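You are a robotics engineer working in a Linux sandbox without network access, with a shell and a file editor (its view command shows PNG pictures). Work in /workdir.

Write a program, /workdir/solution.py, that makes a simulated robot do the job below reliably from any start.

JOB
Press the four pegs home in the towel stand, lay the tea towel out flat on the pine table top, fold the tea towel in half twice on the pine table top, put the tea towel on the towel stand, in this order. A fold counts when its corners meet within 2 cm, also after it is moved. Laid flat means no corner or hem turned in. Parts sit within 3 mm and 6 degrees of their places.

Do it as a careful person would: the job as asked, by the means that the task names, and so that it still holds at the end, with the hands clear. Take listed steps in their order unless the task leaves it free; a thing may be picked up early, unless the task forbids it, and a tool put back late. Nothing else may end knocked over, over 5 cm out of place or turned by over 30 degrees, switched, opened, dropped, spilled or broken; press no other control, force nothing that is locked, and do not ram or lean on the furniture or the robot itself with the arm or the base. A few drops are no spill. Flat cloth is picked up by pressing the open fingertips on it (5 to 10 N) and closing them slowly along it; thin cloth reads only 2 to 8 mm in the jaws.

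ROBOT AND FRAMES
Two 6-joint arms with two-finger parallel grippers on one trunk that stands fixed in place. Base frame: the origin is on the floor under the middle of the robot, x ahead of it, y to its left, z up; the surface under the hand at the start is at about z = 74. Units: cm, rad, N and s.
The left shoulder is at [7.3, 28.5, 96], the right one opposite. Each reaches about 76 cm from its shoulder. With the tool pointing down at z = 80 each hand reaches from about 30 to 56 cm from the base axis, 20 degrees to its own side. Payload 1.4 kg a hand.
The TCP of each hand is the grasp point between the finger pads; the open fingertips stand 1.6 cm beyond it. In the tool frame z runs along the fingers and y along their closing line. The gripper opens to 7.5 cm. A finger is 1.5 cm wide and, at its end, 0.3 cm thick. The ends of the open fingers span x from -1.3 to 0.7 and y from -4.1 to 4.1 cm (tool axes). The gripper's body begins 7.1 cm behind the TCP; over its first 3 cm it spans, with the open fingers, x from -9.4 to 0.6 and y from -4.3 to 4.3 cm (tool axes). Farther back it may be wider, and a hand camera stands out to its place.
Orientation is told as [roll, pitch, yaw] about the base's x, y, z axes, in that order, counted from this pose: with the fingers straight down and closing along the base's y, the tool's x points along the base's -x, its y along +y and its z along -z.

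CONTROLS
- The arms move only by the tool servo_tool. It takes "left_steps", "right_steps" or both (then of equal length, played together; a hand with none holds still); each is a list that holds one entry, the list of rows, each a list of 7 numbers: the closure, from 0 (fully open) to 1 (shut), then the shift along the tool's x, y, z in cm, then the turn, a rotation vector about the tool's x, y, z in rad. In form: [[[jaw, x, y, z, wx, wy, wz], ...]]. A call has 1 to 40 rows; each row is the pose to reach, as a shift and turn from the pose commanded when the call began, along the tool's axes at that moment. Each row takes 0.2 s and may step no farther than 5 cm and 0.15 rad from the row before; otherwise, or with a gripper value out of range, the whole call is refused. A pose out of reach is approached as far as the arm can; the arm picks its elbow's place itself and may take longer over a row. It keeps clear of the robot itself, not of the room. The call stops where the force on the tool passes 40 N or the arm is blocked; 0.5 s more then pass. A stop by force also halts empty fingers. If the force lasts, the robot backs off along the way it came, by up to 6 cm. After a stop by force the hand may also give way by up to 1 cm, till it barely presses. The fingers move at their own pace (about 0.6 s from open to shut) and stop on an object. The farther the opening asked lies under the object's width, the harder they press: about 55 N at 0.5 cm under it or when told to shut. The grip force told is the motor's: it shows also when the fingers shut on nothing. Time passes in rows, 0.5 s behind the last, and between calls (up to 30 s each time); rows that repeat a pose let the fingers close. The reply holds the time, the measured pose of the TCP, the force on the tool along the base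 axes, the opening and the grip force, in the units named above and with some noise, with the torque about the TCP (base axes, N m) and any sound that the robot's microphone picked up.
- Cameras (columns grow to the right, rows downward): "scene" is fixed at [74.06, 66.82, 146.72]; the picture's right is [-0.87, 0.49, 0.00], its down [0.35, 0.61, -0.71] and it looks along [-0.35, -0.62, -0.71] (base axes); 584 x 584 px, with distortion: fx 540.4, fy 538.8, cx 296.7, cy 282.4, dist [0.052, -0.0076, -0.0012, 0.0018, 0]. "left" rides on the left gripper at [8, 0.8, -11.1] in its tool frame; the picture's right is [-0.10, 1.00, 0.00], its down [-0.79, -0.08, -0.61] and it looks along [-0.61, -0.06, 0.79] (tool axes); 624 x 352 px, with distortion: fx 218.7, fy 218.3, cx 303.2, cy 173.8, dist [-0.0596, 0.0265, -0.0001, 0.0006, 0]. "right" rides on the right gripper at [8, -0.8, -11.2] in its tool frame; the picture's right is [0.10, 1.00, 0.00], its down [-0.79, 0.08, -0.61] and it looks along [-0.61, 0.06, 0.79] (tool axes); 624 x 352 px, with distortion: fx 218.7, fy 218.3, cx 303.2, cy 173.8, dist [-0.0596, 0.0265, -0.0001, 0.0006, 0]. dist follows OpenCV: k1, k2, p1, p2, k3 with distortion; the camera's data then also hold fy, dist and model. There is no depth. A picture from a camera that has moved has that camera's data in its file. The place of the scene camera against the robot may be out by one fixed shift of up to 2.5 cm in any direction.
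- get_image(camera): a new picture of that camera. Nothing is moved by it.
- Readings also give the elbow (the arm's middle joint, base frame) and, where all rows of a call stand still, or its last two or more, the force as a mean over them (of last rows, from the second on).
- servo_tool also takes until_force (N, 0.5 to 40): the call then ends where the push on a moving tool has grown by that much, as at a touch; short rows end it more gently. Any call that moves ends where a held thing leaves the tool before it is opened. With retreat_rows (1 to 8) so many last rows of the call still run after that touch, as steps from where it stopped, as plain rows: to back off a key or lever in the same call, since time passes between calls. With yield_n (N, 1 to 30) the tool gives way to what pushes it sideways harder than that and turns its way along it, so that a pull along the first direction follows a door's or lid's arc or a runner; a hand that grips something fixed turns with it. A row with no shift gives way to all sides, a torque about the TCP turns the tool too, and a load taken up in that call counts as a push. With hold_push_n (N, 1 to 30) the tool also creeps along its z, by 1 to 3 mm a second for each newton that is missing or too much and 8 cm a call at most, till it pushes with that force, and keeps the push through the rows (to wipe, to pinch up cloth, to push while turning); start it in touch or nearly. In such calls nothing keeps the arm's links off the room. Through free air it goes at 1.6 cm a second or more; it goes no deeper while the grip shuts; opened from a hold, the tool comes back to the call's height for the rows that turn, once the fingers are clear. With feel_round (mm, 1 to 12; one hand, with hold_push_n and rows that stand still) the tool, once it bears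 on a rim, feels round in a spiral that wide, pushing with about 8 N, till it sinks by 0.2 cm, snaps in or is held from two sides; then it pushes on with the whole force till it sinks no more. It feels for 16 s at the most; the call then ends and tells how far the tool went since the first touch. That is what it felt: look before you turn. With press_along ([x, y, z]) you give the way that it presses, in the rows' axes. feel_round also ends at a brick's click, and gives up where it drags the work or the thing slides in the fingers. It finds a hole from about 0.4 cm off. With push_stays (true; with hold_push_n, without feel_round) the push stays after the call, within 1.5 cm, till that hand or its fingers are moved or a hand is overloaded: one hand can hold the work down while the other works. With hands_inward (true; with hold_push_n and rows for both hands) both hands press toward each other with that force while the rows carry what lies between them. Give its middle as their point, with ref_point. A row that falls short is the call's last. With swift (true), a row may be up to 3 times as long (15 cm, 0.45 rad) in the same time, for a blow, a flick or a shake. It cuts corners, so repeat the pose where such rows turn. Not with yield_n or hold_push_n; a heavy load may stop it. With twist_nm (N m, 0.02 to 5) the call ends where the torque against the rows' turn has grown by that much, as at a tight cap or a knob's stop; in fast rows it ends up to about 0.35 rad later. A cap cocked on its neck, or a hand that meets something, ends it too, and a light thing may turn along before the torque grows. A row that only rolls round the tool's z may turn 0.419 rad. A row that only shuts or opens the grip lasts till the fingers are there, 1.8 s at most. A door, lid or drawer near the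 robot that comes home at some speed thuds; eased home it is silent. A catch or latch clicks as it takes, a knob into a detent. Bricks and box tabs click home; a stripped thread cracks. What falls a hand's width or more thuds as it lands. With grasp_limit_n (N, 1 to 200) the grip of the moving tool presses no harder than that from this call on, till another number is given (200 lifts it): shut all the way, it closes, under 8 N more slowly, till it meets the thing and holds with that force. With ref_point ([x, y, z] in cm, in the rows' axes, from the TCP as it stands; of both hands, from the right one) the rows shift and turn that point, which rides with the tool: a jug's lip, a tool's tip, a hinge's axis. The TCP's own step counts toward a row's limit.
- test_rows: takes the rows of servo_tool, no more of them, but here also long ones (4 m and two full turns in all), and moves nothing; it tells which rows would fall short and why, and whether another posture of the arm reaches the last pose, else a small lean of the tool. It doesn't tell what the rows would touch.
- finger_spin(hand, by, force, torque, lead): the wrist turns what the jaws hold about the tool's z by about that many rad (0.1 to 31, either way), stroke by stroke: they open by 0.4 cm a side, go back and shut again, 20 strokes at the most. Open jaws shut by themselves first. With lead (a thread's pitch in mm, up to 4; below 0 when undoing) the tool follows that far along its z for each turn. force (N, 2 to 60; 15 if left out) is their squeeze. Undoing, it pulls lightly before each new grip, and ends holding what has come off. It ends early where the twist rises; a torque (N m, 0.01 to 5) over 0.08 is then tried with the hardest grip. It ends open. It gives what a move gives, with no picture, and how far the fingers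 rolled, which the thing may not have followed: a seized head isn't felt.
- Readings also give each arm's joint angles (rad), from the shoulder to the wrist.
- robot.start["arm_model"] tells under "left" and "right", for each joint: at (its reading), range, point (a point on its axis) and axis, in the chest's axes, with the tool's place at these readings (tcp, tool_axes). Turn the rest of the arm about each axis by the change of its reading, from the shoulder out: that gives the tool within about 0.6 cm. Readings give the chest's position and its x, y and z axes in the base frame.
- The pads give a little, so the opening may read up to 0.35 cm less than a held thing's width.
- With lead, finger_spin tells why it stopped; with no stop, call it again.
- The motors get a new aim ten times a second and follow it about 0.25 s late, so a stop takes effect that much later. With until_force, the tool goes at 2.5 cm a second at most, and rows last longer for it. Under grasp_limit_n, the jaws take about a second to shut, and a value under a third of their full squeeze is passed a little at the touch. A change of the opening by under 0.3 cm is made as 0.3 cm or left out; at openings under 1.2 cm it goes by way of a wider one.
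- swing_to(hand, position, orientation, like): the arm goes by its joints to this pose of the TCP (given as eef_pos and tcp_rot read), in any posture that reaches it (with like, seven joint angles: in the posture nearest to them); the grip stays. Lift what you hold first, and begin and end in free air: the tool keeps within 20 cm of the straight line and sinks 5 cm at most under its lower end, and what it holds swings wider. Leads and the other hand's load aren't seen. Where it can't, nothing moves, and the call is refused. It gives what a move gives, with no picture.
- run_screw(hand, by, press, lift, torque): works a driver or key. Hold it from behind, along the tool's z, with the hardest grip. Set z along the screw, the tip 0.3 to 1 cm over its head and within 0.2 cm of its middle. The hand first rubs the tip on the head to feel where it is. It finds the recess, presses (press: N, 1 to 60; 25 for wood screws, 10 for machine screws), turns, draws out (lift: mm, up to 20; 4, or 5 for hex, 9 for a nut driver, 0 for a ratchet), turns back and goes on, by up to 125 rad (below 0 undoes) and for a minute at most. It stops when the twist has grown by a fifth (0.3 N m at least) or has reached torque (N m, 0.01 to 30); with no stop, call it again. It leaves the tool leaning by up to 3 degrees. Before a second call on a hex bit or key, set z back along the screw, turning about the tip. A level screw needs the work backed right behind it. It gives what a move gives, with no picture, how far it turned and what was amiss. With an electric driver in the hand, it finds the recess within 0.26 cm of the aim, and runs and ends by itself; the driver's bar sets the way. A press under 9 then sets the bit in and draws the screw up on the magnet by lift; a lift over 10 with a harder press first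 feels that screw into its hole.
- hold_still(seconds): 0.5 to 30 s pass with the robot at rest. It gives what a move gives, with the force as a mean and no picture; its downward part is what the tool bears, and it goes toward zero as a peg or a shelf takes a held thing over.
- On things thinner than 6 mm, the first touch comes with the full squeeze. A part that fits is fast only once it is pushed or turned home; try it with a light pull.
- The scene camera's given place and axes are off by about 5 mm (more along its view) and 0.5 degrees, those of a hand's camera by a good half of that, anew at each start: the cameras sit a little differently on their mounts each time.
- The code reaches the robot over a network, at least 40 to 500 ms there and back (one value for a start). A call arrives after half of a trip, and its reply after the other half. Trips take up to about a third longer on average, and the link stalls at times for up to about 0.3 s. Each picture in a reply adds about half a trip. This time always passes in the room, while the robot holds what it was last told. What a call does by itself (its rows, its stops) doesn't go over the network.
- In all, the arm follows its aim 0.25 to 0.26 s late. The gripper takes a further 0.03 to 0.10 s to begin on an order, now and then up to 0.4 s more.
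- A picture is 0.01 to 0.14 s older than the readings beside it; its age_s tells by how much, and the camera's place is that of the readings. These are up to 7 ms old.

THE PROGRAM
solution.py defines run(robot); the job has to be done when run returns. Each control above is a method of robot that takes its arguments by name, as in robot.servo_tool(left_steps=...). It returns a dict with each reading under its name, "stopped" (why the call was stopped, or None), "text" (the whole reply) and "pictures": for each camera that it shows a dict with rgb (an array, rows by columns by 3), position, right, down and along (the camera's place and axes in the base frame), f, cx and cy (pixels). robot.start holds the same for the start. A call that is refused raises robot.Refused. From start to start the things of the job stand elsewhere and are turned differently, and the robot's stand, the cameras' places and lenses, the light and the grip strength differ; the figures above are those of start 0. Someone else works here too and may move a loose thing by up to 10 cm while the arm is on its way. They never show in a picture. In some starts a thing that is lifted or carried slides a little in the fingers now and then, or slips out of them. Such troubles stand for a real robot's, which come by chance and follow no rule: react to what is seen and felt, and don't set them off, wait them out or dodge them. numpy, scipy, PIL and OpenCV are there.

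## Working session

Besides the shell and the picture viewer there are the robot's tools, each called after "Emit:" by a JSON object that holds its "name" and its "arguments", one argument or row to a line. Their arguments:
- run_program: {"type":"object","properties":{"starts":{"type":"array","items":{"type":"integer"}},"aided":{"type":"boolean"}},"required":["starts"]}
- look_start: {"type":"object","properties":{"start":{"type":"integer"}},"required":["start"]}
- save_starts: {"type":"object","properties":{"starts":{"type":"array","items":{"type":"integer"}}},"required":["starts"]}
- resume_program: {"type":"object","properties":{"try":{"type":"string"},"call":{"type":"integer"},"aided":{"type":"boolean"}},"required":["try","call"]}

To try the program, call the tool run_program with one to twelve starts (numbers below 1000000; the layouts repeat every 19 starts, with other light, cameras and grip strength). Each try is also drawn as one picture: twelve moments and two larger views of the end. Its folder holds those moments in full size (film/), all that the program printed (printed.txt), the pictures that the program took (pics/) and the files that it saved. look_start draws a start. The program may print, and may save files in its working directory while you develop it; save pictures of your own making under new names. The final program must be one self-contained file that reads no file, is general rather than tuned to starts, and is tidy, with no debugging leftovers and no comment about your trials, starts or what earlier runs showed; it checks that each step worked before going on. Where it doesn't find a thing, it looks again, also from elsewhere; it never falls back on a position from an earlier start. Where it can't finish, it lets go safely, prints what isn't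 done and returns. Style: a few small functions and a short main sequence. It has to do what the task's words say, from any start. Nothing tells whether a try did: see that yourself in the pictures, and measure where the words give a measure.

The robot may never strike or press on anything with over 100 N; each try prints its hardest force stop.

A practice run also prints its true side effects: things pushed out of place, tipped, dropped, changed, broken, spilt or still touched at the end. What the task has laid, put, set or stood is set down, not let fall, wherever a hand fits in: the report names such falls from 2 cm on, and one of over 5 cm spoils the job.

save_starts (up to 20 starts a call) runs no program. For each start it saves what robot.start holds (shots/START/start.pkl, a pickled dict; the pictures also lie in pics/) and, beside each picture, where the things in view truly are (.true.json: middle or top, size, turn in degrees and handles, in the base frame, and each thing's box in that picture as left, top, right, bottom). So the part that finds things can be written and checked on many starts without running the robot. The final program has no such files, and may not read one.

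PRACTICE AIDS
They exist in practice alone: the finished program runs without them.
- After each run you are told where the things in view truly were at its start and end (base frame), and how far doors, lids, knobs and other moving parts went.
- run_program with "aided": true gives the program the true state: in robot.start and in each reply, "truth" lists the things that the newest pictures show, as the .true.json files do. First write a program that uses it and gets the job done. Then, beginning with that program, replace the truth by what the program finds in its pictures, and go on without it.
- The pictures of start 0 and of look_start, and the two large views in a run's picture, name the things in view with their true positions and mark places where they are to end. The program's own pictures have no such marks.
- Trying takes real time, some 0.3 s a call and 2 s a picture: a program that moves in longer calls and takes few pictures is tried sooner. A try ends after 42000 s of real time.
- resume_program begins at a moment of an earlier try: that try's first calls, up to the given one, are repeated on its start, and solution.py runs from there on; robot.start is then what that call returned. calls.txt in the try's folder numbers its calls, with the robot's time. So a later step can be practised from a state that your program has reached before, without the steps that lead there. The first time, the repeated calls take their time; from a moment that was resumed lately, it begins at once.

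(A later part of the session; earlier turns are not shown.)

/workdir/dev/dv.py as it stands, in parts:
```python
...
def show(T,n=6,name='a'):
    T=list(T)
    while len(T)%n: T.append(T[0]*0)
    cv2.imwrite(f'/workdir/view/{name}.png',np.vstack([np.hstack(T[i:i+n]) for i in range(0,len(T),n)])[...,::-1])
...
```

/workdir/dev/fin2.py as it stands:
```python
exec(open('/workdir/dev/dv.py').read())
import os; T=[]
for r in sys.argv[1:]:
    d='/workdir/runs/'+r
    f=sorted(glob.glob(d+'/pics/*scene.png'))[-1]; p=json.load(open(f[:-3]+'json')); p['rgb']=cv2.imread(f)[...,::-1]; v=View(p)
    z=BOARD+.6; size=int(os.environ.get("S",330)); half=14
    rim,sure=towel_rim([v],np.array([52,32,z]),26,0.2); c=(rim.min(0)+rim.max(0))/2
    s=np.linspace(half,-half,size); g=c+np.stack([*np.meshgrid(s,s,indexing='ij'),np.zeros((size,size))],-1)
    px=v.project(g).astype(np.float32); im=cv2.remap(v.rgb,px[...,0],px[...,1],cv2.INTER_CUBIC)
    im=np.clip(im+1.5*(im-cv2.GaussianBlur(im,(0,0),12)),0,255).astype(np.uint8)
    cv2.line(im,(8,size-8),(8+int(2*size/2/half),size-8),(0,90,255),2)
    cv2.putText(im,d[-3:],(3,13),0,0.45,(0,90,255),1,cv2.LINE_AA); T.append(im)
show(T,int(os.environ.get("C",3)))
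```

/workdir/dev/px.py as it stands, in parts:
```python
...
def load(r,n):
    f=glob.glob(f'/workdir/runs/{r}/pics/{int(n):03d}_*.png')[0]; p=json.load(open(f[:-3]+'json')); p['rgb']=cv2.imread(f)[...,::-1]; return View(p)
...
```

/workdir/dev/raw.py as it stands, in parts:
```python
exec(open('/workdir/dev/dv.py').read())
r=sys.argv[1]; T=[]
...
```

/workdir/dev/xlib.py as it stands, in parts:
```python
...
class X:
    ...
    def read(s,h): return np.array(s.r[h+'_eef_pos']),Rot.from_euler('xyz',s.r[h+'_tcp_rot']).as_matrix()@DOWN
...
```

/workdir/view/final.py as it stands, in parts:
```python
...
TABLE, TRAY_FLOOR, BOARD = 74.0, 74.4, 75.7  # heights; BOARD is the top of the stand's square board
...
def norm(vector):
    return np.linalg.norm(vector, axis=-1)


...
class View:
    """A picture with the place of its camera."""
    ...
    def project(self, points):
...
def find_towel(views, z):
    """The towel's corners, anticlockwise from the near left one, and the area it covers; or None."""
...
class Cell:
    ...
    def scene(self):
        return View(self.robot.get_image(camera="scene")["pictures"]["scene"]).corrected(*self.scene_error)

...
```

Emit:
{"name": "run_program", "arguments": {
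  "starts": [347,348,349,350,351,352,353,354,355,356,357,358]
}}

```text
start 347: the program ran to its end; ended at 822 s after 549 calls; force stops 0; side effects: none; picture: runs/170_start347/film.png
truly, at the start (base frame, cm): towel stand middle [49.5, 34.2, 74.8], turned -69.0 degrees; pine peg middle [38.3, -23.5, 77.4], turned -93.0 degrees; pine peg middle [38.0, -28.7, 77.4], turned -93.0 degrees; pine peg middle [37.7, -33.9, 77.4], turned -93.0 degrees; pine peg middle [37.4, -39.1, 77.4], turned -93.0 degrees; tea towel middle [58.4, -30.1, 75.2], its own corners [[44.1, -16.2, 74.1], [46.0, -40.5, 74.1], [71.2, -42.8, 74.1], [70.9, -19.5, 74.1]], 48% lying open; pine table top top [69.5, 40.0, 74.0], turned -90.0 degrees; towel stand top [49.5, 34.2, 75.7], turned -69.0 degrees; peg tray middle [37.8, -31.3, 74.6], turned -93.0 degrees
truly, at the end (base frame, cm): towel stand middle [49.5, 34.2, 74.8], turned -69.0 degrees; pine peg middle [65.2, 27.1, 77.5], turned -24.0 degrees; pine peg middle [56.6, 50.0, 77.5], turned 6.0 degrees; pine peg middle [33.7, 41.3, 77.5], turned 18.0 degrees; pine peg middle [42.4, 18.4, 77.5], turned -11.0 degrees; tea towel middle [50.2, 34.3, 76.2], its own corners [[39.6, 27.9, 76.2], [39.7, 28.6, 75.8], [39.3, 28.4, 76.0], [39.5, 28.1, 76.1]], 27% lying open; pine table top top [69.5, 40.0, 74.0], turned -90.0 degrees; towel stand top [49.5, 34.2, 75.7], turned -69.0 degrees; peg tray middle [37.8, -31.3, 74.6], turned -93.0 degrees

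start 348: the program ran to its end; ended at 871 s after 542 calls; force stops 0; side effects: none; picture: runs/170_start348/film.png
truly, at the start (base frame, cm): towel stand middle [50.0, 33.9, 74.8], turned -97.0 degrees; pine peg middle [35.8, -19.5, 77.4], turned -89.0 degrees; pine peg middle [35.9, -24.7, 77.4], turned -89.0 degrees; pine peg middle [36.0, -29.9, 77.4], turned -89.0 degrees; pine peg middle [36.0, -35.1, 77.4], turned -89.0 degrees; tea towel middle [58.4, -30.1, 75.2], its own corners [[44.1, -16.2, 74.1], [46.0, -40.5, 74.1], [71.2, -42.8, 74.1], [70.9, -19.5, 74.1]], 48% lying open; pine table top top [69.5, 40.0, 74.0], turned -90.0 degrees; towel stand top [50.0, 33.9, 75.7], turned -97.0 degrees; peg tray middle [35.9, -27.3, 74.6], turned -89.0 degrees
truly, at the end (base frame, cm): towel stand middle [49.9, 33.9, 74.8], turned -97.0 degrees; pine peg middle [60.6, 20.4, 77.5], turned -29.0 degrees; pine peg middle [63.4, 44.6, 77.5], turned -5.0 degrees; pine peg middle [39.2, 47.4, 77.6], turned 18.0 degrees; pine peg middle [36.3, 23.2, 77.5], turned -3.0 degrees; tea towel middle [50.8, 34.0, 76.2], its own corners [[38.4, 31.4, 76.3], [39.1, 31.6, 75.8], [38.7, 31.9, 76.0], [38.5, 31.7, 76.1]], 27% lying open; pine table top top [69.5, 40.0, 74.0], turned -90.0 degrees; towel stand top [49.9, 33.9, 75.7], turned -97.0 degrees; peg tray middle [35.9, -27.3, 74.6], turned -89.0 degrees

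start 349: the program ran to its end; ended at 997 s after 544 calls; force stops 0; side effects: none; picture: runs/170_start349/film.png
truly, at the start (base frame, cm): towel stand middle [48.9, 41.0, 74.8], turned -74.0 degrees; pine peg middle [37.4, -23.5, 77.4], turned -94.0 degrees; pine peg middle [37.1, -28.7, 77.4], turned -94.0 degrees; pine peg middle [36.8, -33.9, 77.4], turned -94.0 degrees; pine peg middle [36.5, -39.1, 77.4], turned -94.0 degrees; tea towel middle [58.4, -30.1, 75.2], its own corners [[44.1, -16.2, 74.1], [46.0, -40.5, 74.1], [71.2, -42.8, 74.1], [70.9, -19.5, 74.1]], 48% lying open; pine table top top [69.5, 40.0, 74.0], turned -90.0 degrees; towel stand top [48.9, 41.0, 75.7], turned -74.0 degrees; peg tray middle [37.0, -31.3, 74.6], turned -94.0 degrees
truly, at the end (base frame, cm): towel stand middle [48.9, 41.0, 74.8], turned -74.0 degrees; pine peg middle [57.2, 56.1, 77.5], turned 6.0 degrees; pine peg middle [33.8, 49.3, 77.5], turned 21.0 degrees; pine peg middle [64.0, 32.6, 77.5], turned 6.0 degrees; pine peg middle [40.6, 25.9, 77.5], turned 0.0 degrees; tea towel middle [49.9, 41.7, 76.2], its own corners [[39.7, 35.6, 76.3], [39.5, 35.2, 75.8], [38.5, 35.9, 76.1], [39.5, 35.0, 76.1]], 28% lying open; pine table top top [69.5, 40.0, 74.0], turned -90.0 degrees; towel stand top [48.9, 41.0, 75.7], turned -74.0 degrees; peg tray middle [37.0, -31.3, 74.6], turned -94.0 degrees

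start 350: the program ran to its end; ended at 1122 s after 605 calls; force stops 0; side effects: none; picture: runs/170_start350/film.png
truly, at the start (base frame, cm): towel stand middle [50.2, 30.3, 74.8], turned -72.0 degrees; pine peg middle [37.4, -20.1, 77.4], turned -91.0 degrees; pine peg middle [37.3, -25.3, 77.4], turned -91.0 degrees; pine peg middle [37.3, -30.5, 77.4], turned -91.0 degrees; pine peg middle [37.2, -35.7, 77.4], turned -91.0 degrees; tea towel middle [58.4, -30.1, 75.2], its own corners [[44.1, -16.2, 74.1], [46.0, -40.5, 74.1], [71.2, -42.8, 74.1], [70.9, -19.5, 74.1]], 48% lying open; pine table top top [69.5, 40.0, 74.0], turned -90.0 degrees; towel stand top [50.2, 30.3, 75.7], turned -72.0 degrees; peg tray middle [37.3, -27.9, 74.6], turned -91.0 degrees
truly, at the end (base frame, cm): towel stand middle [50.1, 30.3, 74.8], turned -72.0 degrees; pine peg middle [34.7, 38.1, 77.5], turned -5.0 degrees; pine peg middle [58.0, 45.6, 77.5], turned 0.0 degrees; pine peg middle [65.4, 22.4, 77.5], turned -13.0 degrees; pine peg middle [42.4, 14.8, 77.5], turned -14.0 degrees; tea towel middle [50.6, 30.9, 76.2], its own corners [[39.7, 24.5, 76.2], [40.2, 24.8, 75.8], [39.8, 25.1, 75.9], [39.9, 24.8, 76.1]], 27% lying open; pine table top top [69.5, 40.0, 74.0], turned -90.0 degrees; towel stand top [50.1, 30.3, 75.7], turned -72.0 degrees; peg tray middle [37.3, -27.9, 74.6], turned -91.0 degrees

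start 351: the program ran to its end; ended at 800 s after 558 calls; force stops 0; side effects: none; picture: runs/170_start351/film.png
truly, at the start (base frame, cm): towel stand middle [50.0, 35.6, 74.8], turned -95.0 degrees; pine peg middle [37.8, -24.1, 77.4], turned -89.0 degrees; pine peg middle [37.9, -29.3, 77.4], turned -89.0 degrees; pine peg middle [38.0, -34.5, 77.4], turned -89.0 degrees; pine peg middle [38.1, -39.7, 77.4], turned -89.0 degrees; tea towel middle [58.4, -30.1, 75.2], its own corners [[44.1, -16.2, 74.1], [46.0, -40.5, 74.1], [71.2, -42.8, 74.1], [70.9, -19.5, 74.1]], 48% lying open; pine table top top [69.5, 40.0, 74.0], turned -90.0 degrees; towel stand top [50.0, 35.6, 75.7], turned -95.0 degrees; peg tray middle [37.9, -31.9, 74.6], turned -89.0 degrees
truly, at the end (base frame, cm): towel stand middle [49.7, 35.5, 74.8], turned -95.0 degrees; pine peg middle [38.7, 48.7, 77.5], turned 15.0 degrees; pine peg middle [63.0, 46.5, 77.5], turned 6.0 degrees; pine peg middle [60.8, 22.2, 77.5], turned -4.0 degrees; pine peg middle [36.4, 24.4, 77.5], turned 2.0 degrees; tea towel middle [49.3, 36.2, 76.4], its own corners [[37.8, 33.5, 76.2], [38.0, 33.8, 75.8], [37.9, 34.3, 75.9], [37.9, 33.5, 76.1]], 26% lying open; pine table top top [69.5, 40.0, 74.0], turned -90.0 degrees; towel stand top [49.7, 35.5, 75.7], turned -95.0 degrees; peg tray middle [37.9, -31.9, 74.6], turned -89.0 degrees

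start 352: the program ran to its end; ended at 975 s after 543 calls; force stops 0; side effects: none; picture: runs/170_start352/film.png
truly, at the start (base frame, cm): towel stand middle [51.4, 29.5, 74.8], turned -75.0 degrees; pine peg middle [36.8, -19.6, 77.4], turned -87.0 degrees; pine peg middle [37.1, -24.8, 77.4], turned -87.0 degrees; pine peg middle [37.3, -30.0, 77.4], turned -87.0 degrees; pine peg middle [37.6, -35.2, 77.4], turned -87.0 degrees; tea towel middle [58.4, -30.1, 75.2], its own corners [[44.1, -16.2, 74.1], [46.0, -40.5, 74.1], [71.2, -42.8, 74.1], [70.9, -19.5, 74.1]], 48% lying open; pine table top top [69.5, 40.0, 74.0], turned -90.0 degrees; towel stand top [51.4, 29.5, 75.7], turned -75.0 degrees; peg tray middle [37.2, -27.4, 74.6], turned -87.0 degrees
truly, at the end (base frame, cm): towel stand middle [51.2, 29.4, 74.8], turned -74.0 degrees; pine peg middle [36.1, 37.8, 77.5], turned -2.0 degrees; pine peg middle [59.6, 44.4, 77.5], turned 1.0 degrees; pine peg middle [66.2, 21.0, 77.5], turned -12.0 degrees; pine peg middle [42.9, 14.2, 77.6], turned -13.0 degrees; tea towel middle [51.8, 29.4, 76.3], its own corners [[41.4, 24.5, 76.3], [42.1, 23.9, 75.8], [41.1, 23.7, 75.9], [41.1, 23.6, 76.1]], 27% lying open; pine table top top [69.5, 40.0, 74.0], turned -90.0 degrees; towel stand top [51.2, 29.4, 75.7], turned -74.0 degrees; peg tray middle [37.2, -27.4, 74.6], turned -87.0 degrees

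start 353: the program ran to its end; ended at 962 s after 556 calls; force stops 0; side effects: none; picture: runs/170_start353/film.png
truly, at the start (base frame, cm): towel stand middle [51.5, 37.4, 74.8], turned -100.0 degrees; pine peg middle [36.8, -21.0, 77.4], turned -94.0 degrees; pine peg middle [36.5, -26.2, 77.4], turned -94.0 degrees; pine peg middle [36.1, -31.3, 77.4], turned -94.0 degrees; pine peg middle [35.8, -36.5, 77.4], turned -94.0 degrees; tea towel middle [58.4, -30.0, 75.2], its own corners [[44.1, -16.1, 74.1], [46.0, -40.4, 74.1], [71.2, -42.7, 74.1], [70.9, -19.5, 74.1]], 48% lying open; pine table top top [69.5, 40.0, 74.0], turned -90.0 degrees; towel stand top [51.5, 37.4, 75.7], turned -100.0 degrees; peg tray middle [36.3, -28.7, 74.6], turned -94.0 degrees
truly, at the end (base frame, cm): towel stand middle [51.2, 37.3, 74.8], turned -100.0 degrees; pine peg middle [41.3, 51.5, 77.5], turned 7.0 degrees; pine peg middle [65.4, 47.2, 77.5], turned -1.0 degrees; pine peg middle [61.1, 23.2, 77.5], turned -20.0 degrees; pine peg middle [37.0, 27.5, 77.5], turned -2.0 degrees; tea towel middle [51.1, 37.5, 76.6], its own corners [[39.6, 33.6, 76.1], [40.0, 34.3, 75.8], [39.7, 35.5, 76.0], [39.8, 33.7, 76.0]], 25% lying open; pine table top top [69.5, 40.0, 74.0], turned -90.0 degrees; towel stand top [51.2, 37.3, 75.7], turned -100.0 degrees; peg tray middle [36.3, -28.7, 74.6], turned -94.0 degrees

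start 354: the program ran to its end; ended at 956 s after 528 calls; force stops 0; side effects: none; picture: runs/170_start354/film.png
truly, at the start (base frame, cm): towel stand middle [51.6, 34.6, 74.8], turned -71.0 degrees; pine peg middle [36.3, -24.1, 77.4], turned -87.0 degrees; pine peg middle [36.5, -29.3, 77.4], turned -87.0 degrees; pine peg middle [36.7, -34.5, 77.4], turned -87.0 degrees; pine peg middle [37.0, -39.7, 77.4], turned -87.0 degrees; tea towel middle [58.4, -30.1, 75.2], its own corners [[44.1, -16.2, 74.1], [46.0, -40.5, 74.1], [71.2, -42.8, 74.1], [70.9, -19.5, 74.1]], 48% lying open; pine table top top [69.5, 40.0, 74.0], turned -90.0 degrees; towel stand top [51.6, 34.6, 75.7], turned -71.0 degrees; peg tray middle [36.6, -31.9, 74.6], turned -87.0 degrees
truly, at the end (base frame, cm): towel stand middle [51.6, 34.6, 74.8], turned -71.0 degrees; pine peg middle [59.2, 50.1, 77.5], turned 4.0 degrees; pine peg middle [36.1, 42.2, 77.5], turned 17.0 degrees; pine peg middle [67.1, 27.0, 77.5], turned 5.0 degrees; pine peg middle [44.0, 19.1, 77.5], turned -3.0 degrees; tea towel middle [52.3, 35.8, 76.2], its own corners [[41.4, 29.2, 76.2], [41.9, 29.6, 75.8], [41.6, 29.7, 76.0], [41.3, 29.9, 76.1]], 27% lying open; pine table top top [69.5, 40.0, 74.0], turned -90.0 degrees; towel stand top [51.6, 34.6, 75.7], turned -71.0 degrees; peg tray middle [36.6, -31.9, 74.6], turned -87.0 degrees

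start 355: the program ran to its end; ended at 1087 s after 736 calls; force stops 0; side effects: none; picture: runs/170_start355/film.png
truly, at the start (base frame, cm): towel stand middle [51.1, 26.8, 74.8], turned -111.0 degrees; pine peg middle [37.1, -19.8, 77.4], turned -92.0 degrees; pine peg middle [36.9, -25.0, 77.4], turned -92.0 degrees; pine peg middle [36.7, -30.2, 77.4], turned -92.0 degrees; pine peg middle [36.5, -35.4, 77.4], turned -92.0 degrees; tea towel middle [58.4, -30.1, 75.2], its own corners [[44.1, -16.2, 74.1], [46.0, -40.5, 74.1], [71.2, -42.8, 74.1], [70.9, -19.5, 74.1]], 48% lying open; pine table top top [69.5, 40.0, 74.0], turned -90.0 degrees; towel stand top [51.1, 26.8, 75.7], turned -111.0 degrees; peg tray middle [36.8, -27.6, 74.6], turned -92.0 degrees
truly, at the end (base frame, cm): towel stand middle [51.0, 26.8, 74.8], turned -111.0 degrees; pine peg middle [66.8, 33.9, 77.5], turned -22.0 degrees; pine peg middle [43.9, 42.6, 77.5], turned 0.0 degrees; pine peg middle [35.2, 19.8, 77.5], turned -30.0 degrees; pine peg middle [58.1, 11.0, 77.5], turned -12.0 degrees; tea towel middle [59.7, -13.9, 74.2], its own corners [[43.8, -1.4, 74.4], [45.1, -35.0, 74.1], [83.4, -23.6, 74.1], [71.6, 8.2, 74.1]], 93% lying open; pine table top top [69.5, 40.0, 74.0], turned -90.0 degrees; towel stand top [51.0, 26.8, 75.7], turned -111.0 degrees; peg tray middle [36.8, -27.6, 74.6], turned -92.0 degrees
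Stopped because the towel does not come to lie flat. Not done: lay the towel out flat; fold it in half; fold it in half again; put it on the stand.

start 356: the program ran to its end; ended at 971 s after 552 calls; force stops 0; side effects: none; picture: runs/170_start356/film.png
truly, at the start (base frame, cm): towel stand middle [52.1, 27.8, 74.8], turned -106.0 degrees; pine peg middle [36.8, -23.6, 77.4], turned -91.0 degrees; pine peg middle [36.7, -28.8, 77.4], turned -91.0 degrees; pine peg middle [36.6, -34.0, 77.4], turned -91.0 degrees; pine peg middle [36.5, -39.2, 77.4], turned -91.0 degrees; tea towel middle [58.4, -30.0, 75.2], its own corners [[44.1, -16.1, 74.1], [46.0, -40.4, 74.1], [71.2, -42.7, 74.1], [70.9, -19.5, 74.1]], 48% lying open; pine table top top [69.5, 40.0, 74.0], turned -90.0 degrees; towel stand top [52.1, 27.8, 75.7], turned -106.0 degrees; peg tray middle [36.6, -31.4, 74.6], turned -91.0 degrees
truly, at the end (base frame, cm): towel stand middle [52.0, 27.8, 74.8], turned -106.0 degrees; pine peg middle [67.1, 36.1, 77.5], turned -15.0 degrees; pine peg middle [43.6, 42.9, 77.5], turned 7.0 degrees; pine peg middle [60.4, 12.7, 77.5], turned -23.0 degrees; pine peg middle [36.9, 19.5, 77.5], turned -5.0 degrees; tea towel middle [53.5, 27.0, 76.3], its own corners [[41.7, 28.3, 76.3], [41.4, 26.7, 75.8], [40.8, 27.7, 75.8], [41.3, 27.7, 76.1]], 28% lying open; pine table top top [69.5, 40.0, 74.0], turned -90.0 degrees; towel stand top [52.0, 27.8, 75.7], turned -106.0 degrees; peg tray middle [36.6, -31.4, 74.6], turned -91.0 degrees

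start 357: the program ran to its end; ended at 914 s after 547 calls; force stops 0; side effects: none; picture: runs/170_start357/film.png
truly, at the start (base frame, cm): towel stand middle [51.7, 41.1, 74.8], turned -104.0 degrees; pine peg middle [36.8, -19.1, 77.4], turned -89.0 degrees; pine peg middle [36.9, -24.3, 77.4], turned -89.0 degrees; pine peg middle [36.9, -29.5, 77.4], turned -89.0 degrees; pine peg middle [37.0, -34.7, 77.4], turned -89.0 degrees; tea towel middle [58.4, -30.1, 75.2], its own corners [[44.1, -16.2, 74.1], [46.0, -40.5, 74.1], [71.2, -42.8, 74.1], [70.9, -19.5, 74.1]], 48% lying open; pine table top top [69.5, 40.0, 74.0], turned -90.0 degrees; towel stand top [51.7, 41.1, 75.7], turned -104.0 degrees; peg tray middle [36.9, -26.9, 74.6], turned -89.0 degrees
truly, at the end (base frame, cm): towel stand middle [51.7, 41.1, 74.8], turned -104.0 degrees; pine peg middle [60.6, 26.3, 77.5], turned -27.0 degrees; pine peg middle [66.5, 50.0, 77.5], turned 0.0 degrees; pine peg middle [42.8, 55.9, 77.5], turned 27.0 degrees; pine peg middle [36.9, 32.2, 77.5], turned 6.0 degrees; tea towel middle [52.0, 41.6, 76.2], its own corners [[40.2, 36.8, 76.1], [40.6, 36.7, 75.8], [40.7, 36.6, 76.0], [40.3, 39.1, 76.1]], 27% lying open; pine table top top [69.5, 40.0, 74.0], turned -90.0 degrees; towel stand top [51.7, 41.1, 75.7], turned -104.0 degrees; peg tray middle [36.9, -26.9, 74.6], turned -89.0 degrees

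start 358: the program ran to its end; ended at 1431 s after 796 calls; force stops 0; side effects: none; picture: runs/170_start358/film.png
truly, at the start (base frame, cm): towel stand middle [49.5, 39.2, 74.8], turned -81.0 degrees; pine peg middle [36.6, -23.7, 77.4], turned -91.0 degrees; pine peg middle [36.5, -28.9, 77.4], turned -91.0 degrees; pine peg middle [36.4, -34.1, 77.4], turned -91.0 degrees; pine peg middle [36.3, -39.3, 77.4], turned -91.0 degrees; tea towel middle [58.4, -30.1, 75.2], its own corners [[44.1, -16.2, 74.1], [46.0, -40.5, 74.1], [71.2, -42.8, 74.1], [70.9, -19.5, 74.1]], 48% lying open; pine table top top [69.5, 40.0, 74.0], turned -90.0 degrees; towel stand top [49.5, 39.2, 75.7], turned -81.0 degrees; peg tray middle [36.4, -31.5, 74.6], turned -91.0 degrees
truly, at the end (base frame, cm): towel stand middle [49.5, 39.1, 74.8], turned -81.0 degrees; pine peg middle [59.7, 53.0, 77.5], turned 2.0 degrees; pine peg middle [35.6, 49.4, 77.5], turned 19.0 degrees; pine peg middle [63.4, 28.9, 77.5], turned 11.0 degrees; pine peg middle [39.2, 25.2, 77.5], turned 2.0 degrees; tea towel middle [51.0, 39.6, 76.2], its own corners [[39.6, 35.6, 76.2], [39.3, 35.1, 75.8], [38.9, 35.6, 75.9], [39.8, 35.7, 76.1]], 27% lying open; pine table top top [69.5, 40.0, 74.0], turned -90.0 degrees; towel stand top [49.5, 39.1, 75.7], turned -81.0 degrees; peg tray middle [36.4, -31.5, 74.6], turned -91.0 degrees
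Beginning the fold again: the towel's lower half does not come to lie straight.
```

```bash
cd /workdir && grep -c . dev/ends.txt; grep -q '^347' dev/ends.txt || cat >> dev/ends.txt <<'E'
347 [[39.6, 27.9, 76.2], [39.7, 28.6, 75.8], [39.3, 28.4, 76.0], [39.5, 28.1, 76.1]]
348 [[38.4, 31.4, 76.3], [39.1, 31.6, 75.8], [38.7, 31.9, 76.0], [38.5, 31.7, 76.1]]
349 [[39.7, 35.6, 76.3], [39.5, 35.2, 75.8], [38.5, 35.9, 76.1], [39.5, 35.0, 76.1]]
350 [[39.7, 24.5, 76.2], [40.2, 24.8, 75.8], [39.8, 25.1, 75.9], [39.9, 24.8, 76.1]]
351 [[37.8, 33.5, 76.2], [38.0, 33.8, 75.8], [37.9, 34.3, 75.9], [37.9, 33.5, 76.1]]
352 [[41.4, 24.5, 76.3], [42.1, 23.9, 75.8], [41.1, 23.7, 75.9], [41.1, 23.6, 76.1]]
353 [[39.6, 33.6, 76.1], [40.0, 34.3, 75.8], [39.7, 35.5, 76.0], [39.8, 33.7, 76.0]]
354 [[41.4, 29.2, 76.2], [41.9, 29.6, 75.8], [41.6, 29.7, 76.0], [41.3, 29.9, 76.1]]
356 [[41.7, 28.3, 76.3], [41.4, 26.7, 75.8], [40.8, 27.7, 75.8], [41.3, 27.7, 76.1]]
357 [[40.2, 36.8, 76.1], [40.6, 36.7, 75.8], [40.7, 36.6, 76.0], [40.3, 39.1, 76.1]]
358 [[39.6, 35.6, 76.2], [39.3, 35.1, 75.8], [38.9, 35.6, 75.9], [39.8, 35.7, 76.1]]
E
python3 dev/st5.py 347; cmp solution.py runs/170_start347/solution.py; ls runs/170_start355/pics | wc -l; S=280 C=4 python3 dev/fin2.py $(cd runs; ls -d 170_start* | grep -v 355)
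```

```text
12
            A-D u,w  B-C u,w  top-bottom u,w
    347  5 [ 0.2 -0.2  0.3  0.3  0.2 -0.5] 0.71
    348  6 [ 0.1 -0.3  0.5  0.0 -0.2 -0.4] 0.73
    349  7 [-0.0  0.6  1.2 -0.3  0.6 -0.0] 1.35
    350  8 [-0.1 -0.4  0.5 -0.1 -0.1 -0.4] 0.61
    351  9 [-0.1 -0.1  0.4 -0.4  0.2 -0.5] 0.81
    352 10 [-0.1  0.9  0.8  0.6 -0.4  0.1] 1.04
    353 11 [-0.1 -0.2  0.9 -0.9  0.5 -1.1] 1.9
    354 12 [ 0.3 -0.6  0.3  0.0 -0.3 -0.2] 0.71
    356 14 [-0.2  0.7  1.1 -0.2 -0.3  0.8] 1.63
    357 15 [ 1.0 -2.1 -0.1  0.0 -0.9  1.0] 2.53
    358 16 [-0.1 -0.2  0.6 -0.2  0.4  0.6] 0.91
mean [ 0.08 -0.15  0.59 -0.11 -0.03 -0.06] sd [ 0.31  0.78  0.38  0.35  0.46  0.61]
[[ 1.00 -0.85 -0.76  0.30 -0.67  0.38]
 [-0.85  1.00  0.86  0.05  0.47 -0.17]
 [-0.76  0.86  1.00 -0.29  0.52 -0.08]
 [ 0.30  0.05 -0.29  1.00 -0.56  0.32]
 [-0.67  0.47  0.52 -0.56  1.00 -0.54]
 [ 0.38 -0.17 -0.08  0.32 -0.54  1.00]]
228
```

View /workdir/view/a.png

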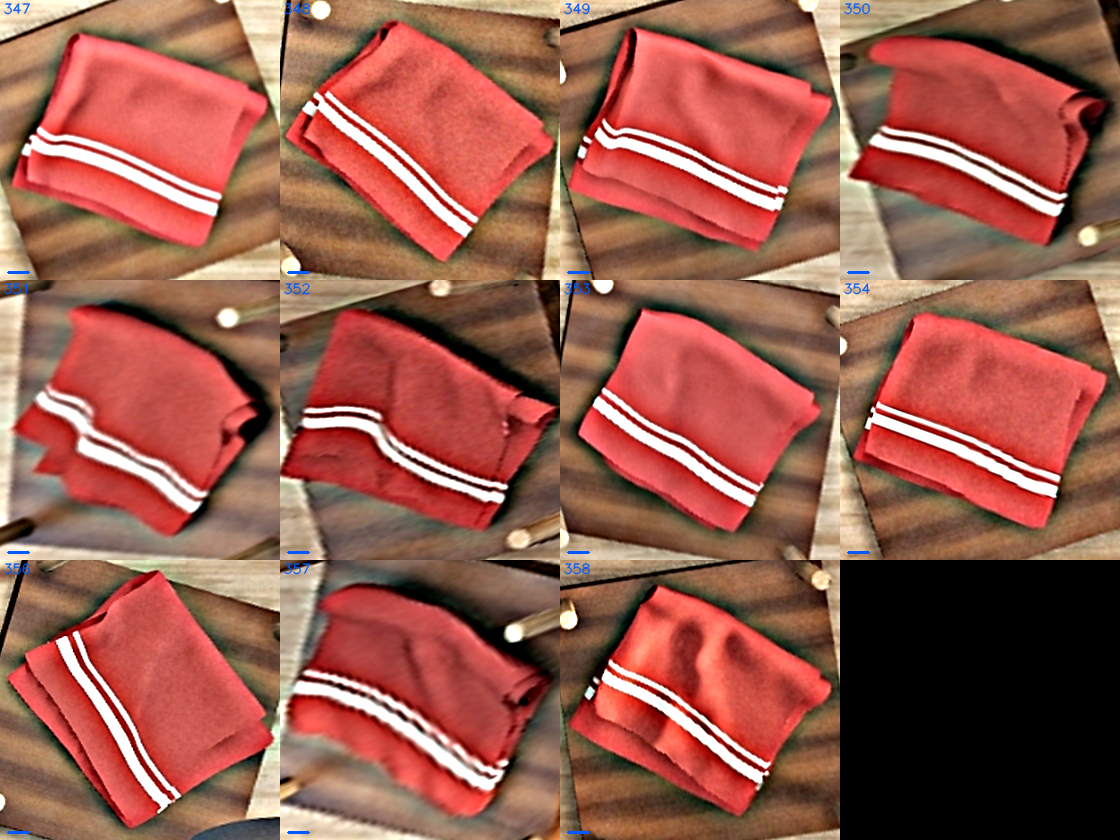

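```bash
cd /workdir; cat dev/raw.py; ls runs/170_start355/pics/*.png | tail -66 | sed 's/.*\///; s/.png//; s/_\(.\).*/\1/' | tr '\n' ' '; python3 - <<'E'
exec(open('/workdir/dev/dv.py').read())
T=[]; size=260; z=TABLE
for f in sorted(glob.glob('/workdir/runs/170_start355/pics/*scene.png'))[-7::2]:
    p=json.load(open(f[:-3]+'json')); p['rgb']=cv2.imread(f)[...,::-1]; v=View(p)
    s=np.linspace(32,-32,size); g=np.array([63,-10,z])+np.stack([*np.meshgrid(s,s,indexing='ij'),np.zeros((size,size))],-1)
    px=v.project(g).astype(np.float32); im=cv2.remap(v.rgb.astype(np.uint8),px[...,0],px[...,1],cv2.INTER_CUBIC)
    r=find_towel([v],z); print(f[-13:-10],None if r is None else (norm(r[0]-np.roll(r[0],-1,0)),round(r[1]/1360,3)))
    cv2.putText(im,f[-13:-10],(3,13),0,0.45,(0,90,255),1,cv2.LINE_AA); T.append(im)
show(T,4)
E
```

```text
exec(open('/workdir/dev/dv.py').read())
r=sys.argv[1]; T=[]
for n in sys.argv[2].split(','):
    f=glob.glob(f'/workdir/runs/{r}/pics/{int(n):03d}_*.png')[0]; im=cv2.imread(f)[...,::-1]
    if 'scene' in f: im=im[90:390,60:460]
    im=cv2.resize(im,(400,226 if 'scene' not in f else 300)); 
    if im.shape[0]>226: im=cv2.resize(im,(301,226)); im=np.pad(im,((0,0),(0,99),(0,0)))
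    im=np.ascontiguousarray(im); cv2.putText(im,n,(3,13),0,0.45,(0,90,255),1,cv2.LINE_AA); T.append(im)
show(T,3)
211s 214r 217r 220r 223r 236s 239l 242l 247l 251l 254l 257l 260l 266l 269l 278r 281r 284r 286s 287s 290r 293r 308r 316r 340l 351l 361l 373l 382l 402l 414l 423l 433l 443l 467s 468s 471r 474r 489r 496r 504r 528l 539l 547l 567s 568s 571r 574r 587r 595r 602r 624l 634l 648l 660l 679s 680s 683r 686r 703r 710r 719r 742l 754l 761l 780s 467 (array([32.94, 40.5 , 34.43, 35.4 ]), 0.959)
567 (array([33.68, 40.78, 34.53, 35.17]), 0.954)
679 (array([33.49, 40.89, 34.35, 35.27]), 0.949)
780 (array([33.46, 40.67, 34.55, 35.42]), 0.951)
```

View /workdir/view/a.png

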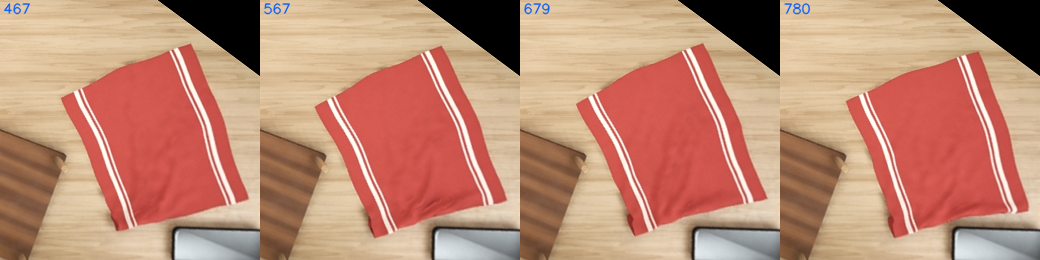

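```bash
cd /workdir && python3 dev/raw.py 170_start355 290,340,351,361,373,382,402,414,443,471,528,683
```

```text
(no output)
```

View /workdir/view/a.png

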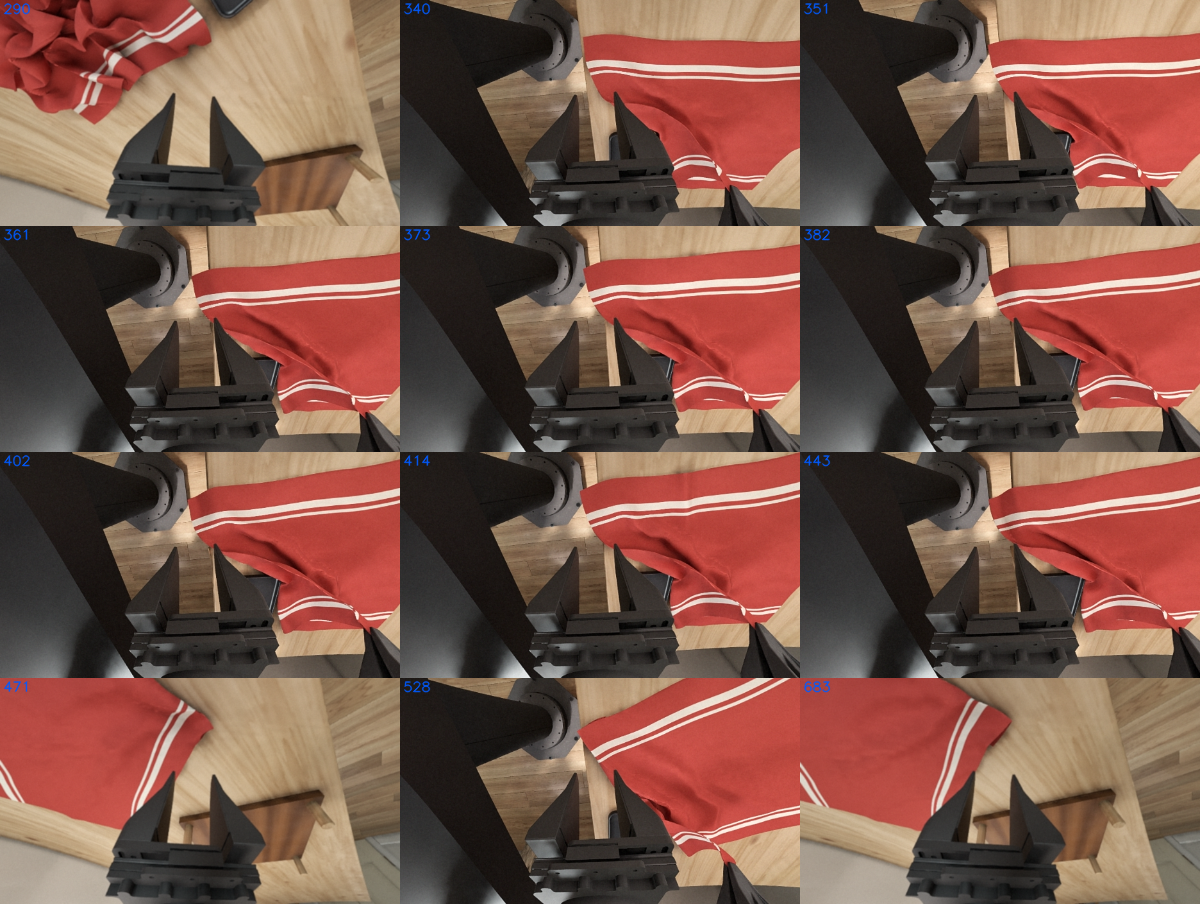

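```bash
cd /workdir && cat src/p4_cloth.py; python3 - <<'E'
exec(open('/workdir/dev/dv.py').read())
T=[]; size=300; z=TABLE
for f in ['/workdir/runs/170_start355/pics/287_scene.png']:
    p=json.load(open(f[:-3]+'json')); p['rgb']=cv2.imread(f)[...,::-1]; v=View(p)
    s=np.linspace(24,-24,size); g=np.array([56,-28,z])+np.stack([*np.meshgrid(s,s,indexing='ij'),np.zeros((size,size))],-1)
    px=v.project(g).astype(np.float32); im=cv2.remap(v.rgb.astype(np.uint8),px[...,0],px[...,1],cv2.INTER_CUBIC)
    r=find_towel([v],z); print(r,v.eye)
    for c in r[0]: cv2.circle(im,(int((-28+24-c[1])*size/48),int((80-c[0])*size/48)),3,(0,255,0),-1)
    T+=[im,cv2.resize(v.rgb.astype(np.uint8),(size,size))]
show(T,2)
E
```

```text
# ---------------------------------------------------------------- finding the towel and room to fold it

def level_grid(middle, half, pitch):
    steps = np.arange(-half, half, pitch)
    return middle + np.stack([*np.meshgrid(steps, steps), np.zeros((len(steps), len(steps)))], -1)


def redness(view, points):
    """How much redder than the rest of the view it is at these points; not a number where they aren't seen."""
    red, green, blue = np.moveaxis(cv2.GaussianBlur(view.rgb, (0, 0), 0.6) + 12, -1, 0)
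    image = np.where(view.hidden, np.nan, np.log(red * blue / green ** 2))
    usual, washed_out = np.nanpercentile(image, 30), (red > 257) * np.interp(green, [150, 180, 225], [0.5, 0.8, 2.5])
    return sample(np.float32(image - usual + washed_out * np.maximum(image - max(usual, 0), 0)), view.project(points))


def towel_rim(views, middle, half, pitch):
    """The outline of the largest red patch within half of middle and at its height, and which points of it are sure.

    Later views fill in what the first one doesn't show."""
    grid = level_grid(middle, half, pitch)
    red = reduce(lambda old, new: np.where(np.isnan(old), new, old), [redness(view, grid) for view in views])
    stripes = cv2.getStructuringElement(cv2.MORPH_ELLIPSE, (int(3.8 / pitch) | 1,) * 2)
    limit = max(0.5 * np.median(np.append(red[red > 0.3], 0.3)), 0.24)
    mask = cv2.morphologyEx(cv2.medianBlur(np.uint8(red > limit), 3), cv2.MORPH_CLOSE, stripes)
    patches = cv2.findContours(mask, cv2.RETR_EXTERNAL, cv2.CHAIN_APPROX_NONE)[0]
    columns, rows = max(patches, key=cv2.contourArea, default=np.zeros((0, 1, 2), int))[:, 0].T
    unseen = cv2.dilate(np.uint8(np.isnan(red)), np.ones((7, 7)), borderValue=1)
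    return grid[rows, columns], unseen[rows, columns] == 0


def matched(view, first, z):
    """The view pitched a little, so that the towel shows in it where it does in the first one."""
    grid = np.array([[(x, y, z) for x in range(30, 110)] for y in range(-45, 45)], float)
    red = np.minimum(redness(first, grid), 0.5)
    views = [view.corrected(motion(view.eye, angle * view.axes[0])) for angle in np.linspace(-0.06, 0.06, 17)]
    misfits = [np.nan_to_num(abs(np.minimum(redness(view, grid), 0.5) - red), nan=0.05).mean() for view in views]
    return views[np.argmin(misfits)]


def find_towel(views, z):
    """The towel's corners, anticlockwise from the near left one, and the area it covers; or None."""
    rim, sure = towel_rim(views, np.array([62, 8, z]), 66, 0.2)
    if len(rim) < 200 or not sure.all():
        return None
    corners = rim[(rim @ way(135 + 90 * np.arange(4)).T).argmax(0)]
    for k in 3 * [0, 1, 2, 3]:
        corners[k] = rim[(rim @ np.cross(corners[k - 3] - corners[k - 1], UP)).argmax()]
    nearest = np.argmin((corners + np.roll(corners, -1, 0))[:, 0])
    return np.roll(corners, -nearest, 0), cv2.contourArea(np.float32(rim[:, :2]))


def find_corner(view, guess, inward, spread=4.0):
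    """The tip of a corner within spread of guess and at its height, with the cloth lying towards inward; or None."""
    rim, sure = towel_rim([view], guess, spread + 8, 0.08)
    depths = np.where(norm(rim - guess) < spread + 0.5, rim @ way(inward), np.inf)
    if not np.isfinite(depths).any():
        return None
    close = norm(rim - rim[depths.argmin()]) < 1
    tip = rim[close & (depths < depths.min() + 0.2)].mean(0)
    return tip if sure[close].all() and norm(tip - guess) < spread else None


def hem_headings(view, tip, inward):
    """The headings from a corner's tip along its two hems, with the cloth lying towards inward."""
    spokes = towel_rim([view], tip, 10, 0.08)[0] - tip
    angles = (heading(spokes[abs(norm(spokes) - 3.2) < 0.6].T) - inward + 180) % 360 - 180
    return inward + (np.percentile(angles, [20, 80]) if len(angles) else np.zeros(2))


def find_left_behind(view, point, turn, corner, diagonal):
    """The tip of a layer that still lies near corner, beside the lower finger of the hand at this pose; or None."""
    grid = level_grid(corner + way(diagonal), 3.5, 0.1)
    beside = (point - grid) @ turn[:, 1] * np.sign(turn[2, 1]) > 1.4
    red = grid[beside & (norm(grid - grid.mean((0, 1))) < 3.2) & (redness(view, grid) > 0.24)]
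    return red[(red @ way(diagonal)).argmin()] + 0.6 * way(diagonal + 45) if len(red) > 100 else None


def find_tray(view):
    """The corners of the empty tray, or None."""
    rim = np.concatenate([np.linspace(a, b, 14)[1:-1] for a, b in zip(TRAY, np.roll(TRAY, -1, 0))])
    found, merit = fit(view, lambda v: laid_out(v, rim), black_inside, [40, -27, TABLE + 1, 0], [10, 15, 0, 25],
                       blur=5, count=9000)
    return laid_out(found[None], TRAY)[0] if merit > 0.2 else None


def find_edge(view, guess, inward, spread, least=0.2):
    """The point across from guess on the table's edge, with the table lying towards inward; or None."""
    def outline(v):
        return at(guess, TABLE) + line + (v[:, :1] + v[:, 1:] * (line @ way(inward + 90)))[..., None] * way(inward)

    line = np.r_[np.linspace(-12, 12, 49)[:, None] * way(inward + 90), [60 * way(inward)]]
    found, merit = fit(view, outline, table_inside, [0, 0], [spread, 0.04], count=600)
    return at(guess, TABLE) + (found[0] + 0.1) * way(inward) if merit > least else None
(array([[ 42. , -20. ,  74. ],
       [ 44.6, -44.8,  74. ],
       [ 69.4, -46.8,  74. ],
       [ 69. , -23. ,  74. ]]), 660.7199929046692) [ 93.68  42.78 162.26]
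```

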